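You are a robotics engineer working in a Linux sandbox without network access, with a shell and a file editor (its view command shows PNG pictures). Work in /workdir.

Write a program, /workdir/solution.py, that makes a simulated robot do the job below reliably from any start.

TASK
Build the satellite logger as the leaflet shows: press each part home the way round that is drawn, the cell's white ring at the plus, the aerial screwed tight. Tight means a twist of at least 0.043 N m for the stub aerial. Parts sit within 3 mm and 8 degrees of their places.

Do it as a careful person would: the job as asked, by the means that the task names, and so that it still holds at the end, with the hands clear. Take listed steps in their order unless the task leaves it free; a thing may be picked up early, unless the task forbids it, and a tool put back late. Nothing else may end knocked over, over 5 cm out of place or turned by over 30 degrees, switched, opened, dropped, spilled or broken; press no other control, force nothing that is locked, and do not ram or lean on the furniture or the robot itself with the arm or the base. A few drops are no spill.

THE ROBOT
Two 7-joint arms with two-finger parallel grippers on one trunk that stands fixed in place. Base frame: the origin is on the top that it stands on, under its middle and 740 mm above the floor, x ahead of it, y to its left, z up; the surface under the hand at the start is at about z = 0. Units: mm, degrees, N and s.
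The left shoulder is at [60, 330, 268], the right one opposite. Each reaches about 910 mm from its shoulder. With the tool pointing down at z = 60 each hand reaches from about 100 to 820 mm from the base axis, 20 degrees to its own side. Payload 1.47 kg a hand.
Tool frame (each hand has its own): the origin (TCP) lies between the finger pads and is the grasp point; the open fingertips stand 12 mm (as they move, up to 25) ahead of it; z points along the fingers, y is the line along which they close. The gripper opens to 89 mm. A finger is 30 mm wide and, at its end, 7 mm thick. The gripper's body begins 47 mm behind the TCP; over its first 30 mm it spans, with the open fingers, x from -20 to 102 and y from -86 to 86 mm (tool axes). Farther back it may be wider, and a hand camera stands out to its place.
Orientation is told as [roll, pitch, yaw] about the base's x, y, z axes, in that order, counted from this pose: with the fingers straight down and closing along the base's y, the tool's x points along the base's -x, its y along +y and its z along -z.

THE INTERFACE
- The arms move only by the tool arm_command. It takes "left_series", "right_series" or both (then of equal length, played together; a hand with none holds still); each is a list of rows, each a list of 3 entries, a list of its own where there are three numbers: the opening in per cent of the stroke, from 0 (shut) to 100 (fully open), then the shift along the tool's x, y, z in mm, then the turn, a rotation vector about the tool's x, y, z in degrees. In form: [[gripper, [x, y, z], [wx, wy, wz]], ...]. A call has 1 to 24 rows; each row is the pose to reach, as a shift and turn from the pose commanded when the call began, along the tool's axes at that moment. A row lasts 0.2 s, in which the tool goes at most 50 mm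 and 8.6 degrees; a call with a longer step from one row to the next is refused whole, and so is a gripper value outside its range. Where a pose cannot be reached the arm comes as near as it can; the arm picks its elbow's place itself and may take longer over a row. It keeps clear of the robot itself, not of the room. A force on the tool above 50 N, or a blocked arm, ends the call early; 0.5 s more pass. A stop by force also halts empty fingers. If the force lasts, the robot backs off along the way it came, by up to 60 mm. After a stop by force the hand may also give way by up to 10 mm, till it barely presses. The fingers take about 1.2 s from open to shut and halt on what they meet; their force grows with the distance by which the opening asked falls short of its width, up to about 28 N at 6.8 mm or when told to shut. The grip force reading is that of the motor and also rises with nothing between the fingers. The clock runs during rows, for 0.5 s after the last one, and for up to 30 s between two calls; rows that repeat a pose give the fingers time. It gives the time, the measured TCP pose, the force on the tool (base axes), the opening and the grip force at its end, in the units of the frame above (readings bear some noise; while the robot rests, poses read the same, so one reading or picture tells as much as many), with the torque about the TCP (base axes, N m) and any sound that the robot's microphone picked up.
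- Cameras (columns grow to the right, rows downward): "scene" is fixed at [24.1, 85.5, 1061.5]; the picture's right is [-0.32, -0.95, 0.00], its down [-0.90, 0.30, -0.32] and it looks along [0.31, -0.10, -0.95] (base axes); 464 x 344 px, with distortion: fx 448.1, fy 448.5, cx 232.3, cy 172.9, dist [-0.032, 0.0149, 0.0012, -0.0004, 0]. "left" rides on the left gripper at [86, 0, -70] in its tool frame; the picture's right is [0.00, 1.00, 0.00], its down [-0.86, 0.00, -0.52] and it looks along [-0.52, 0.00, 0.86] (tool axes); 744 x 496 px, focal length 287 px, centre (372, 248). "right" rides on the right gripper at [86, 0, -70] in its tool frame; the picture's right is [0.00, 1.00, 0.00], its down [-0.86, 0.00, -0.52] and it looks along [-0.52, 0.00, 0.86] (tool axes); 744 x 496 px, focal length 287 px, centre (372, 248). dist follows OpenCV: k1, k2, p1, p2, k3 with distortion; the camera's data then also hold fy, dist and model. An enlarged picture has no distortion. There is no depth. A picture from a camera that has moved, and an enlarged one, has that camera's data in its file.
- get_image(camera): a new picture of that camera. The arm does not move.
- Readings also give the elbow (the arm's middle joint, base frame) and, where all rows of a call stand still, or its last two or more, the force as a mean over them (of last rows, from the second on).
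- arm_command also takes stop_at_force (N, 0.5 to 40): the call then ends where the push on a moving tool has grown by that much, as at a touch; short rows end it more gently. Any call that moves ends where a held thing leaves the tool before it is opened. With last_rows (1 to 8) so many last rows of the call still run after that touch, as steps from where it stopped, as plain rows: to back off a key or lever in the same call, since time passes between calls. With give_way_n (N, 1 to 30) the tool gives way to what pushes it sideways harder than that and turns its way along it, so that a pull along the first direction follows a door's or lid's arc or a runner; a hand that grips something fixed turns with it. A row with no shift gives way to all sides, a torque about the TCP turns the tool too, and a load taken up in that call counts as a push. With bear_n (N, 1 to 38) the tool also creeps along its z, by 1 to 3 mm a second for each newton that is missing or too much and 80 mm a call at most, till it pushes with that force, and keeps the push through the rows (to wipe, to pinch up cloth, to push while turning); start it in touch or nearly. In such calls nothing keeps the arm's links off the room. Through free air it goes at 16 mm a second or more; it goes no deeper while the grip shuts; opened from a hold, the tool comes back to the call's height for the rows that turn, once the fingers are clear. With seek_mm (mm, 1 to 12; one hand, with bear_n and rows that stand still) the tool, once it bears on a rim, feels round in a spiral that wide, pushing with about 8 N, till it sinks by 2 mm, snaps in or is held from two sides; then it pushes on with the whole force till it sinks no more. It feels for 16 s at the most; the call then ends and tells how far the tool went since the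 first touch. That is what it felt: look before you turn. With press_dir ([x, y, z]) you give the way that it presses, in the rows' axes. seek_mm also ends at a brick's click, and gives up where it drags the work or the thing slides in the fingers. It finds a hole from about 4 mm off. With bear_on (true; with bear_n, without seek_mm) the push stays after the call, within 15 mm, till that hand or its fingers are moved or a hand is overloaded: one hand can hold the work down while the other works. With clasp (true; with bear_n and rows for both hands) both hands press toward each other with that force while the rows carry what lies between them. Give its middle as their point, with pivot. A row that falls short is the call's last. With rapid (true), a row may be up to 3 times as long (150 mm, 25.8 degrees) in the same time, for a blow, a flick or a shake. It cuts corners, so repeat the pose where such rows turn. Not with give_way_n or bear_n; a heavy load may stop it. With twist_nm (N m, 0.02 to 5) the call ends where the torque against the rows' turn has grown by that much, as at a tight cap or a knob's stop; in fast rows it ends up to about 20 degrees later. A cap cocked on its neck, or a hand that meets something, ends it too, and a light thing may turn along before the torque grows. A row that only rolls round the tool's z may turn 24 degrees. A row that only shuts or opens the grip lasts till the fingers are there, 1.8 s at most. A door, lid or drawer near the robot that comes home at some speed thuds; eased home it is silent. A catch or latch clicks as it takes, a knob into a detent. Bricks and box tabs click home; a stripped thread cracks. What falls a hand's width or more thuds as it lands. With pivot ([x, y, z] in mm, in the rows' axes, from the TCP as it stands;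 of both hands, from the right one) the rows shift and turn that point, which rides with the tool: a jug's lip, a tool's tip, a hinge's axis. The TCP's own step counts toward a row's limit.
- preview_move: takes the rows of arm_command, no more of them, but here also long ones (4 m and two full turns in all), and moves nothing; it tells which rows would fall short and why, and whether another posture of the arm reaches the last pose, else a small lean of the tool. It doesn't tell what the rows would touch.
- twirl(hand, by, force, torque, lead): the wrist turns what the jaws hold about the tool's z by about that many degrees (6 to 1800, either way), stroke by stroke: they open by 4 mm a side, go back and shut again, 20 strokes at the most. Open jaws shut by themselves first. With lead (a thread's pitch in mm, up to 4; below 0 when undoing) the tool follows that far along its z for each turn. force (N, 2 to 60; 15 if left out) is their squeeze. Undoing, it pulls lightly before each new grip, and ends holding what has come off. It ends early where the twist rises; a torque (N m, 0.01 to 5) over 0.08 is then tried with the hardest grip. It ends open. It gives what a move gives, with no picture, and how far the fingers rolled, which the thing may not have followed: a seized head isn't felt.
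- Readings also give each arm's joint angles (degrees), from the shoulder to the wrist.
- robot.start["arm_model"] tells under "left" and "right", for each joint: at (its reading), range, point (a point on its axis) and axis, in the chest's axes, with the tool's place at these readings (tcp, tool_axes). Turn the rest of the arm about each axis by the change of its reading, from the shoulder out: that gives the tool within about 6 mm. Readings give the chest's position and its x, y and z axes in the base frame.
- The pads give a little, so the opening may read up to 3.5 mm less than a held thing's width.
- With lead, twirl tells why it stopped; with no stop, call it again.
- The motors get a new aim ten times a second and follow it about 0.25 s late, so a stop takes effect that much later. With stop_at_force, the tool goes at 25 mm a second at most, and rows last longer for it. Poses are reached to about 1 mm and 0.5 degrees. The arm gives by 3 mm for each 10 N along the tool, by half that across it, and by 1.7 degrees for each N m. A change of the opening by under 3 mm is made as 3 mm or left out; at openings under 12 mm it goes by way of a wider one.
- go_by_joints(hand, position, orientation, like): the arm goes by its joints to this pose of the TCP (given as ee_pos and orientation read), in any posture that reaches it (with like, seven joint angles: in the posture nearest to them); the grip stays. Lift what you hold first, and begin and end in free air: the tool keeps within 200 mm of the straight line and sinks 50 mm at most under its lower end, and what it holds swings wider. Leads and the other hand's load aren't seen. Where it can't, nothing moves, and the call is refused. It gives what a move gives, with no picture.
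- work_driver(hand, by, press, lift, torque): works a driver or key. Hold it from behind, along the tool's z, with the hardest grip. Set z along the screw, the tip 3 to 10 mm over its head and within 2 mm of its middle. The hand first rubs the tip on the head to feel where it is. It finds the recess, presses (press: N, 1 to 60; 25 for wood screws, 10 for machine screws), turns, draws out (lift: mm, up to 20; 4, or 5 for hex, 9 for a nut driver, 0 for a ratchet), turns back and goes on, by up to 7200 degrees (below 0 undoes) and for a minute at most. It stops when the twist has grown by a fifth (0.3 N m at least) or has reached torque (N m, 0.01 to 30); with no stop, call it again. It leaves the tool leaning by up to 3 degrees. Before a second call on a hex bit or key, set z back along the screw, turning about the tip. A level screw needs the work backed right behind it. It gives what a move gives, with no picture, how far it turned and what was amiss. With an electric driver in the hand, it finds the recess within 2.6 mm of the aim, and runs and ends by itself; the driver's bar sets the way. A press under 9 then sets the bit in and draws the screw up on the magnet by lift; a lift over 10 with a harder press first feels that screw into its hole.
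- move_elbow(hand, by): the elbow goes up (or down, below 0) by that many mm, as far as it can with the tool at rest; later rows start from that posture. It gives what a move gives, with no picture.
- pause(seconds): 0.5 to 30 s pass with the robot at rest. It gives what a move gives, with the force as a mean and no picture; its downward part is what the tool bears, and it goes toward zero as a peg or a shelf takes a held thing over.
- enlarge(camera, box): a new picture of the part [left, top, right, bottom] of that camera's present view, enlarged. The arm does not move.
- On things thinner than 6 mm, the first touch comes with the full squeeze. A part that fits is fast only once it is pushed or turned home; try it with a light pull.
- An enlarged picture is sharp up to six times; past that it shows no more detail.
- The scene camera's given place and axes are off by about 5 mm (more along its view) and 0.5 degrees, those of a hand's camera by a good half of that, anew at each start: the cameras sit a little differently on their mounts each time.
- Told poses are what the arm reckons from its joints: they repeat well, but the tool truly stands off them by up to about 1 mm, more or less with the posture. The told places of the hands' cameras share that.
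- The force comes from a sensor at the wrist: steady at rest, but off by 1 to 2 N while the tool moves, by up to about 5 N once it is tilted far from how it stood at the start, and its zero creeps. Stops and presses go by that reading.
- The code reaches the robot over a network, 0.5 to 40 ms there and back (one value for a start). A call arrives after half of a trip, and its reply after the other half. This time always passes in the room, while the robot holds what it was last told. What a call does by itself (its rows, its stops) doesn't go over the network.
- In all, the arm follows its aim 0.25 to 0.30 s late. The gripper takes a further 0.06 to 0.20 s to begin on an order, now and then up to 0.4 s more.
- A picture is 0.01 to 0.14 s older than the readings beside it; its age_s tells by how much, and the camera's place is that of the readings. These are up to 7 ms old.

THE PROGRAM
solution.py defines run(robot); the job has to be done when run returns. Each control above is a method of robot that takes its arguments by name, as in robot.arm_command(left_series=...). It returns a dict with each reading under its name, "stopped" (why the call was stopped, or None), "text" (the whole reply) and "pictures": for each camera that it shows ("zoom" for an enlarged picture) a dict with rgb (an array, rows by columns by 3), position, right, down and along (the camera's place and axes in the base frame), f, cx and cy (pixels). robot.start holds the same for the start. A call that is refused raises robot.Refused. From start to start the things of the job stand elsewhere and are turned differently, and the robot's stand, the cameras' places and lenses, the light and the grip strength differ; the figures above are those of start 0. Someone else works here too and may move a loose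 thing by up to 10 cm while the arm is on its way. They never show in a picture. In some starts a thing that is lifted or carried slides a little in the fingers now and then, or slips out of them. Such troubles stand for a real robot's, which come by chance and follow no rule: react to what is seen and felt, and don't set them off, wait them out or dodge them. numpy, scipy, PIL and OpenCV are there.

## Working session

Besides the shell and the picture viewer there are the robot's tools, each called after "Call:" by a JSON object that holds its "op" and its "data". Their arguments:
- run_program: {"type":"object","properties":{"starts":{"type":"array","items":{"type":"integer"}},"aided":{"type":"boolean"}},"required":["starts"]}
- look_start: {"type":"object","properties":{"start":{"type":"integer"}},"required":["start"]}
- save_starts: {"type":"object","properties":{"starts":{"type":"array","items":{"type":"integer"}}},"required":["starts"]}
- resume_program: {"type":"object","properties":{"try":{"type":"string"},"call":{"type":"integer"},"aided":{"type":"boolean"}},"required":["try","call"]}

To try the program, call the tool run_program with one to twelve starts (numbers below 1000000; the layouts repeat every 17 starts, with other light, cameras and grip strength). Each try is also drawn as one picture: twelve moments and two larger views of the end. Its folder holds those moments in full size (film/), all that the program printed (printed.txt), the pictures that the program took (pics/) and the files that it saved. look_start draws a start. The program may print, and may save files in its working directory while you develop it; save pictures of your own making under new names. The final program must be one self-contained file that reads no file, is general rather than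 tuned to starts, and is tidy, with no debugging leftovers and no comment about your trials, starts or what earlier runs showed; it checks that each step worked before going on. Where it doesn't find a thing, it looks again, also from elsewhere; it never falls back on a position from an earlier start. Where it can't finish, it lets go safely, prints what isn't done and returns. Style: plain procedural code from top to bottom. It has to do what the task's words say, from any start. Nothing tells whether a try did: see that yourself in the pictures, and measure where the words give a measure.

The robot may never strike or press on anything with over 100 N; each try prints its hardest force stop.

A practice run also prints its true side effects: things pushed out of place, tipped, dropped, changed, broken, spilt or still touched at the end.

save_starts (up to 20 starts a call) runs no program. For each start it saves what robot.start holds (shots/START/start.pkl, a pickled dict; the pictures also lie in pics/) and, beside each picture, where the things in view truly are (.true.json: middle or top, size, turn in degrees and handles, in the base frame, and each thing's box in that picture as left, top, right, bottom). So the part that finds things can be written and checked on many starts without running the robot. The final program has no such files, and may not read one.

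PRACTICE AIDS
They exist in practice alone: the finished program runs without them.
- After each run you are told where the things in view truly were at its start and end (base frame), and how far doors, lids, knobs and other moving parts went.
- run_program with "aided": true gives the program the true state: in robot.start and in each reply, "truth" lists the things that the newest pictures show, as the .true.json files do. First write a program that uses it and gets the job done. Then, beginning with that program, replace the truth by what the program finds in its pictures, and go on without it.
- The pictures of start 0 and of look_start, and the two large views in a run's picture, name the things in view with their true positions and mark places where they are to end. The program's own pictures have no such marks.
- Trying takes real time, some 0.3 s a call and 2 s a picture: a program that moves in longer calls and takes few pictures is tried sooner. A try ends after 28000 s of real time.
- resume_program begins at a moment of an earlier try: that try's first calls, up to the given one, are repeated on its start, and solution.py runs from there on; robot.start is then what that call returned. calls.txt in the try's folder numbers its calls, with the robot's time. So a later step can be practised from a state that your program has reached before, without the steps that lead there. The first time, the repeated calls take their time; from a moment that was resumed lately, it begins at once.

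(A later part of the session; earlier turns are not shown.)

```bash
cd /workdir && cat dev/mot.py dev/plan.py
```

```text
# ---------------------------------------------------------------- room for the hand and the arm

CRUISE = 130.0
ARM_RADII = np.array([112, 85, 65, 60, 60, 60, 60, 60])
AROUND = np.array([[0, 0, -1]] + [[np.cos(a), np.sin(a), -0.3] for a in np.arange(8) * np.pi / 4])


class Trouble(Exception):
    """A step went wrong in a way that a new attempt may mend."""


class Lost(Exception):
    """The job cannot be finished."""


@cache
def gripper(opening):
    """A model of the fingers, with points on their tips and all over the hand."""
    solids = gripper_solids(opening)
    fingers, body = build(solids[:6], 50), build(solids[4:], 8)
    near = build(solids[:4], 2.5).edges[:, :3]
    fingers.tips = near[near[:, 2] > fingertip(opening) - 12]
    fingers.points = np.vstack([near, body.edges[:, :3], body.faces[:, :3]])
    return fingers


def crowding(points):
    """Cost of where each set of points lies: infinite in fixed things, high in loose ones."""
    index = cells(points)
    room = (points[..., 2] - W.fixed[index]).min(-1)
    sunk = (W.loose[index] - points[..., 2]).clip(0)
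    return np.where(room < 0.6, np.inf, np.exp(-room.clip(0) / 0.8)) + np.interp(sunk.max(-1), (0, 10, 100), (0, 6, 16)) + 0.006 * sunk.clip(0, 10).sum(-1)


def limbs(hand, q):
    """The middles of balls that cover the arm from the elbow to the hand, and from its foot to the elbow."""
    T, J, places = forward(hand, q)
    shoulder = places[0] + np.outer([-45, 45], J[3:, 1])
    return (np.vstack([np.linspace(places[3], places[4], 5), np.linspace(places[6], apply(T, [0, 0, -110]), 3)]),
            np.vstack([np.linspace(places[0] * [1, 1, 0], places[0], 8), shoulder, np.linspace(places[0], places[2], 6)]), T)


def other(hand):
    return HANDS[hand == "left"]


def arm_cost(hand, q):
    """Cost of the arm's nearness to the other one; infinite where it touches that, itself or a fixed thing."""
    outer, inner, T = limbs(hand, q)
    others_outer, others_inner, _ = W.parked[other(hand)]
    points, inner = outer[:, None] + ARM_RADII[:, None, None] * AROUND, np.vstack([inner, others_inner])
    apart = min(cdist(np.vstack([outer, T[:3, 3]]), others_outer).min() - 190, cdist(outer, others_inner).min() - 110)
    room = (cdist(apply(T, gripper(40).points[::5]), inner) - np.where(inner[:, 2] > 200, 95, 55)).min()
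    off_trunk = np.hypot(outer[:, 0], outer[:, 1]).min() - 128
    if min(apart, room, off_trunk) < 0 or (points[..., 2] < W.fixed[cells(points)]).any():
        return np.inf
    return 3 * np.exp(-apart / 30) + 1.5 * np.exp(-room / 15) + 3 * np.exp(-off_trunk / 15)


def joint_margins(hand, q):
    low, high = np.transpose(W.robot.start["arm_model"][hand]["range"])
    return np.r_[q - low, high - q]


def strain(hand, T):
    """Cost of the arm's posture at a tool pose; infinite where it is out of reach or touches something."""
    q = posture(hand, T)
    if q is None:
        return np.inf
    margins = np.r_[joint_margins(hand, q), q[3] - 25, abs(q[5]) - 5]
    if margins.min() < 4:
        return np.inf
    cost = np.exp(-margins / 7).sum() + (q[4] / 170) ** 2 + (max(q[1], 0) / 70) ** 2 + (max(abs(q[0] - 10) - 70, 0) / 15) ** 2
    return cost + arm_cost(hand, q) + likeness_cost(T, W.barred[hand], 60, 120)


def likeness_cost(T, poses, reach, lever):
    """Cost of being near poses that have failed; a turn counts by the way that it makes at the lever's end."""
    return sum(3 * np.exp(-np.linalg.norm(step_between(T, pose) * np.repeat([1, lever], 3)) / reach) for pose in poses)


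# ---------------------------------------------------------------- moving

def command(hand, steps, **options):
    rows = [[W.opening[hand] / 0.888, list(step[:3]), list(np.degrees(step[3:]))] for step in steps]
    return call("arm_command", **{hand + "_series": rows}, **options)


def keep_still(hand, rows=2, **options):
    return command(hand, np.zeros((rows, 6)), **options)


def move(hand, T, stride=40.0, **options):
    """Go straight to a tool pose; tells why it stopped, if it did."""
    step = step_between(tool(hand), T)
    count = int(max(np.linalg.norm(step[:3]) / stride, np.degrees(np.linalg.norm(step[3:])) / 7)) + 1
    stopped = command(hand, np.linspace(0, step, count + 1)[1:25], **options)["stopped"]
    return stopped or (move(hand, T, stride, **options) if count > 24 else None)


def shift(hand, by, **options):
    return move(hand, shifted(tool(hand), by), **options)


def settle(hand, T):
    """Go to a tool pose and work off what friction in the joints leaves over."""
    stopped = move(hand, T, stride=5, stop_at_force=10)
    for _ in range(4):
        error = step_between(tool(hand), T)
        if stopped or np.linalg.norm(error * [1, 1, 1, 30, 30, 30]) < 0.4:
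            break
        stopped = command(hand, [0.6 * error])["stopped"]
    if stopped or np.linalg.norm(tool(hand)[:3, 3] - T[:3, 3]) > 2.5:
        raise Trouble("the hand did not get to its place")


def open_to(hand, opening):
    W.opening[hand] = min(opening, 88.8)
    keep_still(hand)


def width(hand):
    return W.readings[hand + "_width"]


def holds(hand):
    return W.opening[hand] == 0 and width(hand) > 4


def force(hand):
    return np.array(W.readings[hand + "_wrist_force"], float)


def hover(hand, T, height):
    """The pose at a height from which the hand gets to T most freely: straight down, along its fingers or towards its arm's foot."""
    back, outward = -T[:3, 2] * [1, 1, 0], unit((T[:3, 3] - [60, 330 * SIDE[hand], 0]) * [1, 1, 0])
    points = apply(T, gripper(round(W.opening[hand] or 30)).points)
    ways = [aside + max(0, height - T[2, 3]) * UP for aside in (0 * UP, 80 * back, 160 * back, 50 * outward, 100 * outward)]
    return shifted(T, min(ways, key=lambda way: strain(hand, shifted(T, way)) + np.hypot(*way[:2]) / 60
                          + crowding(points + np.outer((0.2, 0.4, 0.7, 1), way)[:, None]).mean()))


def sweep_is_clear(hand, first, last):
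    """Whether the hand, with what it may hold, and the arm stay clear on the way between two postures."""
    if joint_margins(hand, last).min() < 0:
        return False
    for q in np.linspace(first, last, int(np.abs(last - first).max() / 6) + 3)[1:-1]:
        points = apply(forward(hand, q)[0], gripper(round(W.opening[hand] or 30)).points) - 25 * UP
        index = cells(points)
        if (points[:, 2] < np.maximum(W.fixed[index], W.loose[index].clip(45))).any() or arm_cost(hand, q) == np.inf:
            return False
    return True


def swing(hand, first, last):
    """Go by the joints from one posture to another, in halves where the way is long; tells why it stopped."""
    if np.abs(last - first).max() < 110:
        T = forward(hand, last)[0]
        angles = Rotation.from_matrix(T[:3, :3] @ DOWN).as_euler("xyz", degrees=True)
        try:
            return call("go_by_joints", hand=hand, position=list(T[:3, 3]), orientation=list(angles), like=list(last))["stopped"]
        except W.robot.Refused:
            if np.abs(last - first).max() < 20:
                return "refused"
    return swing(hand, first, (first + last) / 2) or swing(hand, (first + last) / 2, last)


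def routes(hand, T):
    """Lists of poses from over the hand to over T: straight across at rising heights, then by way of open places."""
    ends = []
    for height in (CRUISE, 170, 220, 280, 350):
        ends.append([hover(hand, tool(hand), height), hover(hand, T, height)])
        yield ends[-1]
    for (x, y, z), yaw, (first, _), (_, last) in product(((380, 250, 300), (320, 330, 420), (400, 60, 350)), (180, 90, 270), ends[::2], ends[::2]):
        yield [first, pointing_down([x, y * SIDE[hand], z], yaw), last]


def travel(hand, T):
    """Rise, swing over to above a tool pose by the joints, and come down on it."""
    if hand != W.active:
        park(W.active)
        W.active = hand
    for route in routes(hand, T):
        postures = [inverse(hand, route[0], joints(hand))] + [posture(hand, pose) for pose in route[1:]]
        if all(q is not None for q in postures) and all(sweep_is_clear(hand, a, b) for a, b in zip(postures, postures[1:])):
            break
    else:
        route, postures = route[:1], []
    W.barred[hand].append(T)
    stopped = np.linalg.norm((route[0] - tool(hand))[:3, 3]) > 5 and move(hand, route[0])
    for first, last in zip(postures, postures[1:]):
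        stopped = stopped or swing(hand, first, last)
    if stopped or not postures or (np.linalg.norm((route[-1] - T)[:3, 3]) > 1 and move(hand, T, stop_at_force=10)):
        raise Trouble("the arm did not get through")
    W.barred[hand].pop()


def parking_pose(hand):
    return pointing_down([200, np.clip(480 * SIDE[hand], W.mat[1, 3] - 520, W.mat[1, 3] + 470), 520], 135 * SIDE[hand])


def park(hand):
    travel(hand, parking_pose(hand))


# ---------------------------------------------------------------- choosing a grasp

FLIP = frame(rotation=turn("z", 180))


def tool_axes(closing, ahead, lean):
    """The tool's axes, closing along one direction and pointing along another, then leant about the first."""
    ahead = Rotation.from_rotvec(lean * closing, degrees=True).apply(unit(ahead - (ahead @ closing) * closing))
    return np.c_[np.cross(closing, ahead), closing, ahead]


def best_grasp(part, solid, R, P, cost_at_goal, stretch=1, skew=0):
    """The best grasp of one of the part's solids with the tool turned by R, which closes along an axis of the part.

    Stretch lets the pads take it nearer its end. Skew turns the fingers about the vertical; their squeeze may bring the part round.
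    """
    axis, ahead = np.abs(R[:, 1]).argmax(), R[:, 2]
    across, along = np.delete(np.diag(solid.half), axis, axis=0)
    spots = np.array([a * across * (axis == 2 or not part.round) + b * along for a in np.linspace(-1, 1, 11) for b in np.linspace(-1, 1, 11)])
    local, size = spots @ R, 2 * solid.half[axis]
    aside, depth = (values.ravel() for values in np.meshgrid(stretch * np.arange(-15, 16, 1.5), np.arange(-6, 13, 0.75)))
    cover = ((15.5 - np.abs(local[:, 0] - aside[:, None])) / 3).clip(0, 1) * ((depth[:, None] - local[:, 2]) / 4).clip(0, 1)
    share = cover.mean(1) + 1e-9
    off_centre = cover @ (local[:, 0] + (solid.middle - part.middle) @ R[:, 0]) / len(spots) / share
    origins = solid.middle + np.outer(aside, R[:, 0]) + np.outer(depth - fingertip(size), ahead)
    cost = np.where(share < 0.15, np.inf, -np.log(share)) + ((off_centre / 12) ** 2 + (aside / 25) ** 2) / stretch + 0.005 * depth
    cost += cost_at_goal(origins[:, None] + gripper(round(size - 2)).tips @ R.T)
    askew = about(solid.middle, Rotation.from_rotvec(skew * P[2, :3], degrees=True).as_matrix())
    span = max(size, 2 * np.abs((part.hull - solid.middle) @ askew[:3, :3] @ R[:, 1]).max()) if skew else size
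    options = []
    for opening in np.minimum(span + np.array([5, 9]), 88):
        back = (fingertip(size) - fingertip(opening)) * ahead
        total = cost + crowding(apply(P @ askew, (origins + back)[:, None] + gripper(round(opening)).tips @ R.T)) + 1.5 / max(opening - span, 0.01)
        options.append(SimpleNamespace(cost=total.min() + abs(skew) / 15, pose=askew @ frame(origins[total.argmin()], R), size=size, opening=opening))
    return min(options, key=lambda option: option.cost)


def hand_cost(T, opening):
    """Cost of the hand at a pose and on its last stretch towards it."""
    points = gripper(round(opening)).points
    return crowding(apply(T, points + [[[0, 0, 0]], [[0, 0, -22]]])).max() + (angle_between(T[:3, 2], -UP) / 60) ** 2


def rests(part, axis):
    """The angles about its x or y axis at which the part rests on a level top."""
    outline = part.hull[:, [1 - axis, 2]] - part.middle[[1 - axis, 2]]
    outline = outline[ConvexHull(outline).vertices]
    angles = []
    for a, b in zip(outline, np.roll(outline, -1, axis=0)):
        along = unit(b - a)
        if min(-a @ along, b @ along) > 0.14 * abs(a @ [along[1], -along[0]]):
            angles.append(np.degrees(np.arctan2(along[1], along[0])) * (1 if axis else -1))
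    return angles


def standing(part, R, place):
    """Pose of the part, turned by R, on the floor at a place."""
    return frame(np.r_[place[:2] - (R @ part.middle)[:2], place[2] - (part.hull @ R[2]).min()], R)


def twins(part, P):
    """The poses in which the part looks the same as in P, as far as they matter for a grasp."""
    if not part.round:
        return [P]
    if abs(P[2, 2]) > 0.9:
        return [P @ frame(rotation=turn("z", yaw)) for yaw in range(0, 180, 30)]
    level = unit(np.cross(UP, P[:3, 2]))
    return [frame(P[:3, 3], np.c_[np.cross(level, P[:3, 2]), level, P[:3, 2]])]


def reaches(P, grasp):
    """Both ways round and with both hands: the cost, the hand and the grasp's pose in the part's frame."""
    for G in (grasp.pose, grasp.pose @ FLIP):
        cost = grasp.cost + hand_cost(P @ G, grasp.opening) + likeness_cost(P @ G, W.failed, 8, 20)
        for hand in HANDS if cost < np.inf else ():
            total = cost + strain(hand, P @ G) + 0.15 * (hand != W.active)
            if total < np.inf:
                yield total, hand, G


def seat_cost(part, hand, T, size):
    """Cost of the hand's pose at the seat; to screw, the wrist needs room to both sides."""
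    cost = hand_cost(T, size + 5) + strain(hand, T)
    if part.name == "aerial" and cost < np.inf:
        cost += (posture(hand, T)[6] / 30) ** 2
    return cost


def direct_plans(part, P, seat):
    """Ways to take the part so that it goes into its seat with the fingers pointing down."""
    lean = 90 * round(seat[2, 0])
    for start in twins(part, P):
        for axis in (1,) if part.round else (0, 1):
            grasp = best_grasp(part, part.grip, tool_axes(np.eye(3)[axis], -UP, lean), start, lambda points: crowding(apply(seat, points)))
            goals = twins(part, seat) + [T @ FLIP for T in twins(part, seat)] if part.round and lean == 0 else [seat]
            for cost, hand, G in reaches(start, grasp):
                ends = [seat_cost(part, hand, goal @ G, grasp.size) for goal in goals]
                yield SimpleNamespace(cost=cost + min(ends), hand=hand, start=start, grasp=G, size=grasp.size,
                                      opening=grasp.opening, goal=goals[np.argmin(ends)], kind="seat")


def free_places(near):
    """Some bare, level places, the nearest to a point first."""
    edges = grown(W.floor.astype(np.uint8), 1) > W.floor
    bare = (np.maximum(W.fixed, W.loose) <= W.floor.clip(0, MAT_TOP)) & ~edges & (GRID[..., 0] > 130) & (within_mat(W.mat, GRID) > -120)
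    room = cv2.distanceTransform(bare.astype(np.uint8), cv2.DIST_L2, 5)
    merit = np.where(room > 22, room.clip(0, 42) + W.floor - np.linalg.norm(GRID - near, axis=-1) / 25, -np.inf)
    places = []
    while merit.max() > -np.inf and len(places) < 10:
        best = np.unravel_index(merit.argmax(), CELLS)
        places.append(GRID[best] + W.floor[best] * UP)
        merit[window(places[-1], 70)] = -np.inf
    return places


def level_cost(points):
    """Cost of each set of points above a bare top at height zero; what reaches below it means letting go higher up."""
    room = points[..., 2].min(-1)
    return np.where(room < -32, np.inf, np.where(room < 0.8, 1.2 - room / 10, np.exp(-room.clip(0) / 0.8)))


def face_down(part, P):
    return part.name in MODULES and P[2, 2] < -0.77


def carries(part, start, rest, R, **options):
    """Ways to take the part with the tool turned by R and to hold it as in rest; a module on its face is taken by its plug."""
    by_plug = face_down(part, start)
    solid = part.solids[1] if by_plug else part.bounds if abs(R[2, 1]) > 0.9 else part.grip
    grasp = best_grasp(part, solid, R, start, lambda tips: level_cost(apply(rest, tips)) + np.where(by_plug & (tips[..., 2].max(1) > -1), np.inf, 0), **options)
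    for cost, hand, G in reaches(start, grasp):
        points = apply(rest @ G, gripper(round(grasp.size + 5)).points)
        yield SimpleNamespace(cost=cost + level_cost(points) + (angle_between((rest @ G)[:3, 2], -UP) / 60) ** 2 + 3.5, hand=hand, start=start, grasp=G,
                              size=grasp.size, opening=grasp.opening, goal=shifted(rest, max(0, 0.8 - points[:, 2].min()) * UP),
                              kind="shift" if options else "turn")


def turnings(part, start, seat):
    """Ways to set the part down nearer upright; a module on its face is let go as soon as it would tip the right way."""
    for axis in (1,) if part.round else (0, 1):
        for angle in rests(part, axis) + ([72, -72, 80, -80] if face_down(part, start) else []) if abs(start[2, axis]) < 0.4 else ():
            rest = standing(part, turn("xy"[axis], angle), np.zeros(3))
            for lean in range(-180, 180, 5) if tilt(rest, seat) < tilt(start, seat) - 20 else ():
                R = tool_axes(np.eye(3)[axis], -UP, lean)
                slants = [angle_between(-T[2, :3], R[:, 2]) for T in (start, rest)]
                if max(slants) < 66 and sum(slants) < 125:
                    yield from carries(part, start, rest, R)


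def shiftings(part, start):
    """Ways to fetch the part out of a tight place and to set it down as it lies."""
    rest, standing_rod = standing(part, start[:3, :3], np.zeros(3)), part.round and abs(start[2, 2]) > 0.9
    for axis in (1, 2) if part.round else (0, 1, 2):
        for lean, skew in product(range(-60, 61, 15), (0,) if standing_rod else (0, -20, 20, -40, 40)) if abs(start[2, axis]) < 0.4 else ():
            yield from carries(part, start, rest, tool_axes(np.eye(3)[axis], -start[2, :3], lean), stretch=1 + part.size / 44, skew=skew)


def tilt(P, seat):
    """By how many degrees a part in the pose P is tilted from the way it sits in its seat."""
    return angle_between(P[2, :3], seat[2, :3])


def awkwardness(hand, P, seat):
    """Cost of coming at a part that lies tilted from half way between above and its own top."""
    top = P[:3, :3] @ seat[2, :3]
    if top[2] > 0.95:
        return 0
    closing = unit(np.cross(UP, top + 1e-6))
    ahead = Rotation.from_rotvec(40 * closing, degrees=True).apply(-UP)
    T = frame(P[:3, 3] - 35 * ahead, np.c_[np.cross(closing, ahead), closing, ahead])
    return min(3, *(strain(hand, T @ G) + hand_cost(T @ G, 35) for G in (np.eye(4), FLIP)))


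def staged_plans(part, P, seat, takes):
    """The best of these takes, each with places in the open where a hand that can reach the seat takes the part anew."""
    able = [hand for hand in HANDS if min(strain(hand, pointing_down(seat[:3, 3], yaw)) for yaw in (90, 270)) < 1.5]
    places = [place for place in free_places((P[:3, 3] + seat[:3, 3]) / 2)
              if any(260 < np.hypot(*(place[:2] - [60, 330 * SIDE[hand]])) < 600 for hand in able or HANDS)]
    takes = [(take.cost + tilt(take.goal, seat) / 10 + 5 * W.shifts * (take.kind == "shift"), take) for take in takes]
    for least, take in sorted(takes, key=lambda entry: entry[0])[:5]:
        for rank, place in enumerate(places[:4]):
            for goal in (frame(place, turn("z", yaw)) @ take.goal for yaw in range(0, 360, 30)):
                cost = least + 0.1 * rank + crowding(apply(goal @ take.grasp, gripper(round(take.size + 5)).points))
                if cost < least + 3:
                    cost += strain(take.hand, goal @ take.grasp) + awkwardness(take.hand, goal, seat)
                    yield SimpleNamespace(**{**vars(take), "cost": cost, "goal": goal})


def choose_plan(part, P, seat):
    plans, starts = list(direct_plans(part, P, seat)), twins(part, P)
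    if all(plan.cost > 4.5 for plan in plans):
        plans += staged_plans(part, P, seat, (take for start in starts for take in turnings(part, start, seat)))
    if all(plan.cost > 4.5 + tilt(P, seat) / 10 for plan in plans):
        plans += staged_plans(part, P, seat, (take for start in starts for take in shiftings(part, start)))
    if all(plan.cost == np.inf for plan in plans):
        raise Trouble("no way to grip it")
    return min(plans, key=lambda plan: plan.cost)
```

```bash
cd /workdir && cat dev/eye.py dev/find.py
```

```text
# ---------------------------------------------------------------- looking

CAMERA = frame([86, 0, -70], np.array([[0, -0.8562, -0.5166], [1, 0, 0], [0, -0.5166, 0.8562]]))
FOCAL, PICTURE = 287.3, np.array([744, 496])


def take_picture(hand, point=None, radius=None):
    """A picture of the hand's camera, enlarged round a point if one is given, with the hand's pose and fingers."""
    if point is None:
        picture = call("get_image", camera=hand)["pictures"][hand]
    else:
        local = apply(np.linalg.inv(tool(hand) @ CAMERA @ W.correction[hand]), point)
        half = np.clip(radius * FOCAL / local[2], 42, 248) * np.array([1.5, 1])
        low = np.clip(PICTURE / 2 + FOCAL * local[:2] / local[2] - half, 0, PICTURE - 2 * half)
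        picture = call("enlarge", camera=hand, box=np.r_[low, low + 2 * half].astype(int).tolist())["pictures"]["zoom"]
    return dict(picture, hand=hand, fingers=(gripper(round(width(hand))), tool(hand)))


def view_of(picture):
    hand = picture["hand"]
    return make_view(picture, W.correction[hand], W.gain[hand], W.mat, [picture["fingers"]])


def look(hand, point, radius):
    return view_of(take_picture(hand, point, radius))


def viewpoint(point, yaw, offset):
    """Tool pose, fingers down, that puts a point at an offset from the camera along the tool's axes."""
    R = turn("z", yaw) @ DOWN
    return frame(point - R @ (CAMERA[:3, 3] + offset), R)


def view_cost(hand, T, point):
    """Cost of a viewpoint: the arm's strain, and what stands in the hand's way or in the line of sight."""
    sight = np.linspace(point + 10 * UP, apply(T, CAMERA[:3, 3]), 40)
    index = cells(sight)
    hiding = (W.fixed[index] > sight[:, 2]) | (W.loose[index] > sight[:, 2].clip(point[2] + 55))
    cost = 2 * hiding.any() + 15 * hiding.mean() + 3 * hand_cost(shifted(T, -15 * UP), 89)
    return cost + strain(hand, T) if cost < np.inf else cost


def look_closely(point, radius):
    """Three enlarged views of a place from different sides; each time from other sides than the last."""
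    options, best = [], (np.inf,)
    for hand, yaw, height, ahead, aside in product(HANDS, range(0, 360, 30), (200, 260, 330), (0, -0.25), (0, -0.35, 0.35, -0.6, 0.6)):
        offsets = height * (np.array([[-0.09, -0.4, 1], [-0.47, 0, 1], [-0.09, 0.4, 1]]) + [ahead, aside, 0])
        repeats = sum(np.linalg.norm(point - earlier) < 25 and abs((yaw - side + 180) % 360 - 180) < 70 for earlier, side in W.looks)
        turning = angle_between(tool(hand)[:3, 0], -turn("z", yaw)[:, 0]) / 900 + 0.3 * (hand != W.active)
        options.append((height / 150 - 2 * ahead + 1.5 * abs(aside) + 0.6 * repeats + turning, hand, yaw, offsets))
    for cost, hand, yaw, offsets in sorted(options, key=lambda option: option[0]):
        poses = [viewpoint(point, yaw, offset) for offset in offsets]
        for T in poses:
            cost += view_cost(hand, T, point) / 3 if cost < best[0] else 0
        if cost < best[0]:
            best = cost, hand, yaw, poses
    if best[0] == np.inf:
        raise Trouble("no hand can look at it")
    _, hand, yaw, poses = best
    W.looks.append((point, yaw))
    open_to(hand, 89)
    views = []
    for T in poses:
        travel(hand, T)
        views.append(look(hand, point, radius))
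    return views


# ---------------------------------------------------------------- the workplace

def find_mat(views):
    """The mat's rough pose. What is not blue counts little against it, since an arm may stand in between."""
    for view in views:
        view.maps["mat"] = likeness(view, "mat").clip(-0.15)
    return search(MAT, views, np.array([330.0, 0, 0]), [turn("z", yaw) for yaw in range(-16, 17, 2)], (0,), 5, 260)[0][1]


def survey_pictures():
    """Pictures of the whole table, each half by the hand on its side; each time from other places than the last."""
    pictures, height, offset = [], (240, 275, 215)[W.surveys % 3], (0, 45, -45)[W.surveys % 3]
    for hand in (W.active, other(W.active)):
        if not holds(hand):
            open_to(hand, 89)
        for ahead, aside in ((400, 120), (400, 370), (270, 370), (250, 120)):
            place = [ahead + abs(offset) / 2, W.mat[1, 3] + SIDE[hand] * aside + offset, height]
            poses = [pointing_down(place, yaw) for yaw in (180, 150, 210, 120, 240)]
            for T in [T for T in poses if strain(hand, T) + hand_cost(T, 89) < 3][:1]:
                travel(hand, T)
                pictures.append(take_picture(hand))
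    W.surveys += 1
    return pictures


def nearest_views(views, point, count):
    """The views that see a point from nearest by, past the fingers."""
    able = [view for view in views if inside(view, project(view, point)[0], 15) and not blocked(view, point[None], view.blockers)[0]]
    return sorted(able, key=lambda view: np.linalg.norm(view.pose[:3, 3] - point))[:count]


def find_carrier(views):
    """The carrier's rough pose; once it is known, it is taken to have turned by less than a right angle since."""
    middle = shifted(W.mat, (BOARD_TOP - 1.6) * UP)[:3, 3]
    turns = [R for R in (turn("z", yaw) for yaw in range(0, 360, 5)) if W.carrier is None or R[:, 0] @ W.carrier[:3, 0] > 0]
    views = nearest_views(views, middle, 3)
    score, T = search(CARRIER_ROUGH, views, middle, turns, (0,), 3, 190)[0]
    if score < 6000:
        raise Trouble("the carrier board is not in sight")
    return polish(CARRIER_ROUGH, T, views, (2, 2, 0, 0, 0, 2))


def align_print(view, T, reach):
    """The carrier's pose shifted, by up to reach (mm), so that its white print lies on the view's bright lines."""
    grey, scale = view.rgb.astype(np.float32).mean(2), view.f / project(view, T[:3, 3])[1]
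    lines = cv2.GaussianBlur((grey - cv2.GaussianBlur(grey, (0, 0), 2 * scale)).clip(0, 40), (0, 0), 0.7 * scale)
    marks = CARRIER.faces[(CARRIER.colours[CARRIER.faces[:, 7].astype(int)] == "silk") & (CARRIER.faces[:, 5] > 0), :3]
    across = np.arange(-reach, reach + 1.0)
    shifts = np.array(np.meshgrid(across, across, across[1::2] * 0.7)).reshape(3, -1).T
    pixels = project(view, apply(T, marks) + shifts[:, None])[0]
    return shifted(T, shifts[(sample(lines, pixels) * inside(view, pixels)).sum(1).argmax()])


def calibrate(hand):
    """Correct the place of a hand's camera, and the carrier's pose, from three views of the carrier."""
    middle, views = W.carrier[:3, 3], []
    for yaw in (90, 180, 270):
        travel(hand, viewpoint(middle, bearing(hand, middle) + SIDE[hand] * yaw, [-55, 0, 205]))
        views.append(look(hand, middle, 120))
    seen = [align_print(view, W.carrier, 10) for view in views]

    def errors(values):
        correction, carrier = nudge(np.eye(4), values[:6]), nudge(W.carrier, values[6:])
        gaps = [step_between(carrier, view.told @ correction @ np.linalg.inv(view.pose) @ T) for view, T in zip(views, seen)]
        return np.r_[np.ravel(gaps * np.array([4, 4, 4, 400, 400, 400])), values[:6] / [2.5, 2.5, 6, 0.005, 0.005, 0.005],
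                     (carrier[2, 3] - BOARD_TOP) / 0.3, carrier[2, :2] / 0.003]

    for reaches in ((2, 2, 1.5, 1, 1, 0.6), (1.5, 1, 1, 0.6)):
        seen, shares = zip(*(refine(CARRIER, T, [view], reaches, (5, 5, 5, 2, 2, 2)) for view, T in zip(views, seen)))
        values = least_squares(errors, np.zeros(12), loss="cauchy", f_scale=2).x
        correction, carrier = nudge(np.eye(4), values[:6]), nudge(W.carrier, values[6:])
        seen = [view.pose @ np.linalg.inv(view.told @ correction) @ carrier for view in views]
    if np.median(shares) < 0.45:
        raise Trouble("the carrier board does not show clearly")
    W.correction[hand], W.carrier = correction, carrier
    W.calibrated.append(hand)


def sight_carrier(view, blockers):
    """Note the carrier's pose as one view shows it; tells whether it is about where it was."""
    blockers = blockers + [(part, W.carrier @ seat) for part, seat in W.seated]
    T, share = max((refine(CARRIER, start, [view], (2, 2, 1.5, 1, 0.6, 0.6), (2, 2, 0.7, 0.1, 0.1, 1), blockers=blockers)
                    for start in (W.carrier, align_print(view, W.carrier, 8))), key=lambda result: result[1])
    log('carrier', sb(W.carrier, T), share)
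    if share > 0.42:
        ray = view.pose[:3, 2] / view.pose[2, 2]
        W.carrier = frame(T[:3, 3] + ray * (BOARD_TOP - T[2, 3]), turn("z", np.degrees(np.arctan2(T[1, 0], T[0, 0]))))
    return share > 0.42


def find_leaflet(views):
    """The pose of the middle of the leaflet's foot, by the nearest long, dark line behind the mat."""
    area = window(apply(W.mat, [180, 0, 0]), 380)
    lines = 0
    for view in views:
        grey = view.rgb.astype(np.float32).mean(2)
        lines += from_above(view, (cv2.GaussianBlur(grey, (0, 0), 2) - cv2.GaussianBlur(grey, (0, 0), 0.7)).clip(-6, 6), area, 0)
    trials = np.array(list(product(range(159, 205), range(-120, 121, 20), np.arange(-4, 4.1, 0.5))))
    poses = [W.mat @ frame([ahead, aside, 0], turn("z", yaw)) for ahead, aside, yaw in trials]
    spots = np.array([apply(T, np.outer(np.arange(-205, 206, 5), [0, 1, 0])) for T in poses]) - GRID[area][0, 0]
    strengths = sample(lines, spots[..., 1::-1]).mean(1)
    return poses[np.argmax(strengths / strengths.max() - 0.02 * trials[:, 0])]


def survey():
    """Look over the table and map it anew; the first time, also calibrate the cameras."""
    pictures, W.views, W.taken = survey_pictures(), [], []
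    if W.carrier is None:
        W.gain = {hand: white_balance([picture["rgb"] for picture in pictures if picture["hand"] == hand]) for hand in HANDS}
        W.mat = find_mat([view_of(picture) for picture in pictures])
    seen = find_carrier([view_of(picture) for picture in pictures])
    if W.carrier is None or np.linalg.norm(step_between(W.carrier, seen) * [1, 1, 0, 0, 0, 120]) > 7:
        W.carrier = seen
    map_fixed_things()
    for hand in (W.active, other(W.active)):
        if hand not in W.calibrated:
            calibrate(hand)
    W.mat = refine(MAT, W.mat, [view_of(picture) for picture in pictures], (16, 12, 8, 5, 3, 2), (30, 30, 0.01, 0.01, 0.01, 5),
                   blockers=[(CARRIER_FOOT, W.carrier)])[0]
    W.views = [view_of(picture) for picture in pictures]
    W.leaflet = find_leaflet(W.views)
    map_fixed_things()
    map_cloth(W.views, window(W.mat[:3, 3], 620))
    map_low_things(W.views, window(W.mat[:3, 3], 620), 4)
    for place in sightings(PARTS["aerial"], False)[:1]:
        W.loose[window(place, 8)] = place[2] + 32
    log('survey', W.mat[:3, 3], W.carrier[:3, 3], W.leaflet[:3, 3])


# ---------------------------------------------------------------- finding the parts

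def over_floor(view, image, area, height):
    """What an image of the view shows at a height above the table, the mat or the carrier, cell by cell."""
    return sum((W.floor[area] == level) * from_above(view, image, area, level + height) for level in (0, MAT_TOP, BOARD_TOP))


def cue(part, view, area):
    """Map of how much the view stands out in the part's colours; for the knob, of its dark top in a bright ring."""
    contrast = ((cv2.absdiff(view.balanced, cv2.medianBlur(view.balanced, 55)).max(-1) - np.float32(15)) / 25).clip(0, 1)
    for model, T in [(CARRIER_FITTINGS, np.eye(4))] + W.seated:
        contrast[silhouette(model, W.carrier @ T, view, 1.5)] = 0
    colours = set(part.colours) - {"black", "slate", "glass", "olive", "metal", "gold"} or {"black"}
    found = over_floor(view, contrast * np.max([likeness(view, colour) for colour in colours], axis=0).clip(0.25), area, 7)
    if part.name == "knob":
        grey = over_floor(view, view.rgb[..., 1].astype(np.float32), area, 16)
        ring = cv2.circle(np.zeros((15, 15), np.uint8), (7, 7), 7, 1)
        found += grown((cv2.erode(grown(grey, 1), ring) - grown(grey, 3)).clip(0, 30), 4) / 10
    return found


def spots(part):
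    """The places where the wide views show most cues of the part, each with its merit, the best first."""
    area, total, weight = window(W.mat[:3, 3], 620), 0, 1e-9
    for view in W.views:
        seen = over_floor(view, 1 - silhouette(*view.blockers[0], view, 3).astype(np.float32), area, 7) > 0.99
        nearness = seen * (400 / np.linalg.norm(GRID[area] - view.pose[:3, 3], axis=-1)) ** 8
        total, weight = total + nearness * cue(part, view, area), weight + nearness
    level = (W.fixed[area] <= MAT_TOP) | (W.floor[area] > MAT_TOP)
    merit = cv2.GaussianBlur((total / weight * level * (weight > 1e-2)).astype(np.float32), (0, 0), 5)
    peaks = (merit == grown(merit, 12)) & (merit > 0.05) & (GRID[area][..., 0] > 0)
    found = zip(GRID[area][peaks] + W.floor[area][peaks][:, None] * UP, merit[peaks])
    return sorted((spot for spot in found if not emptied(spot[0])), key=lambda spot: -spot[1])


def rotations(part, step):
    """Orientations in which a part may lie, about step degrees apart."""
    slants = np.arange(0, 181, 1.5 * step)
    tilts = [turn("y", slant) for slant in slants]
    if not part.round:
        tilts += [turn(axis, sign * slant) for axis, sign in (("y", -1), ("x", 1), ("x", -1)) for slant in slants[1:-1]]
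    return [turn("z", yaw) @ R for R in tilts for yaw in range(0, 1 if part.round and abs(R[2, 2]) > 0.99 else 360, step)]


def forms(part, step):
    """The models that the part may show as, each with its orientations."""
    return [(part, rotations(part, step))] + [(AERIAL_IN_CUP, [np.eye(3)])] * (part.name == "aerial")


def colour_share(model, T, views):
    """How much (-1 to 1) of what the views should show of the model has its colours."""
    area = np.mean([sum(areas.sum() for _, _, areas in visible_faces(model, T, view)) for view in views])
    return agreement(model, [T], views)[0] / max(area, 1)


def rough_fits(part, place, merit):
    """How well the part fits into the wide views near a place, and where; the knob is too small and plain for that."""
    views = nearest_views(W.views, place + 10 * UP, 3)
    if part.name == "knob":
        yield merit, place + part.middle
    for model, turns in forms(part, 30) if len(views) > 1 and part.name != "knob" else ():
        T = search(model.rough, views, place, turns, (0, 6), 2, min(0.7 * part.size, 26))[0][1]
        T, share = refine(model.rough, polish(model.rough, T, views, (2, 2, 2, 10, 10, 10), 4), views, (3, 2.5, 2), (2, 2, 2, 6, 6, 6))
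        yield share + (colour_share(model.rough, T, views) + merit) / 4, apply(T, part.middle)


def sightings(part, on_carrier):
    """The places, on the carrier or off it, where the wide views show something like the part, the likeliest first."""
    hints, places = [hint for hint in spots(part) if (hint[0][2] > MAT_TOP) == on_carrier], []
    found = [entry for hint in hints[:6 if on_carrier else 16] for entry in rough_fits(part, *hint)]
    for view in W.views:
        view.maps.clear()
    for _, place in sorted(found, key=lambda entry: -entry[0]):
        if not emptied(place) and not mounted(place) and all(np.linalg.norm(place - earlier) > 15 for earlier in places):
            places.append(place)
    return places


def emptied(place):
    """Whether a part has been taken from the place since the wide views were made."""
    return any(np.linalg.norm((place - middle)[:2]) < 14 for middle in W.taken)


def mounted(place):
    """Whether the place is the middle of a part that is already in its seat."""
    return any(np.linalg.norm(place - apply(W.carrier @ seat, part.middle)) < 6 for part, seat in W.seated)


def difference(part, A, B):
    """How far (mm) the part's corners lie apart in two poses, at the most; a round part is taken by its axis."""
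    points = np.outer(part.hull[:, 2], UP) if part.round else part.hull
    return np.linalg.norm(apply(A, points) - apply(B, points), axis=1).max()


def fit(part, views, place, radius):
    """The pose of the part within a radius of a place on the floor that explains the views best, and the share of its edges that they show."""
    results = []
    for model, turns in forms(part, 15):
        picks = []
        for _, T in search(model.rough, views, place, turns, (0, 5, 10), 1.6, radius):
            if len(picks) < 8 and all(difference(part, T, pick) > 9 for pick in picks):
                picks.append(T)
        for T in picks:
            T = polish(model.rough, T, views, (1.5, 1.5, 2, 8, 8, 6))
            for reaches in ((2, 2, 1.5, 1.2), (1.2, 1, 0.7, 0.6)):
                T, share = refine(model, T, views, reaches, (2, 2, 2, 6, 6, 6))
            results.append((share + colour_share(model, T, views), T, share))
    return max(results, key=lambda result: result[0])[1:]


def inspect(part, place, radius):
    """Look closely at a place and map it; the part's pose if it lies there."""
    ground = np.r_[place[:2], W.floor[cells(place)]]
    views = look_closely(ground + 10 * UP, 50)
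    P, share = fit(part, views, ground, radius)
    log('inspect', part.name, place, apply(P, part.middle), 'share', share, colour_share(part, P, views), 'tilt', angle_between(P[:3, 2], UP))
    if share < 0.52 or share + colour_share(part, P, views) / 2 < 0.65 or mounted(apply(P, part.middle)):
        return None
    W.taken.append(apply(P, part.middle))
    under = window(W.taken[-1], 14)
    W.loose[under] = 0
    map_low_things(views, window(ground, 45), 2, [(part, P)])
    if apply(P, part.hull)[:, 2].min() > ground[2] + 1.5:  # it hides the nest that it sits in
        W.loose[under] = np.maximum(W.loose[under], ground[2] + 0.5)
    if part.name == "aerial" and P[2, 2] > 0.9:
        stamp(W.loose, CUP, shifted(P, 2 * UP))
    return P


def places_to_look(part, last_seen):
    """Where the part was last, or else where it seems to be; after that the table is looked over again and again."""
    yield from sightings(part, False)[:4] if last_seen is None else [last_seen]
    for count in (2, 3, 5):
        survey()
        for on_carrier in (False, True):
            yield from sightings(part, on_carrier)[:count]


def find(part, last_seen):
    for place in places_to_look(part, last_seen):
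        P = inspect(part, place, 32 if place is last_seen else np.clip(0.6 * part.size, 12, 26))
        if P is not None:
            return P
    raise Lost("it is nowhere to be seen")
```

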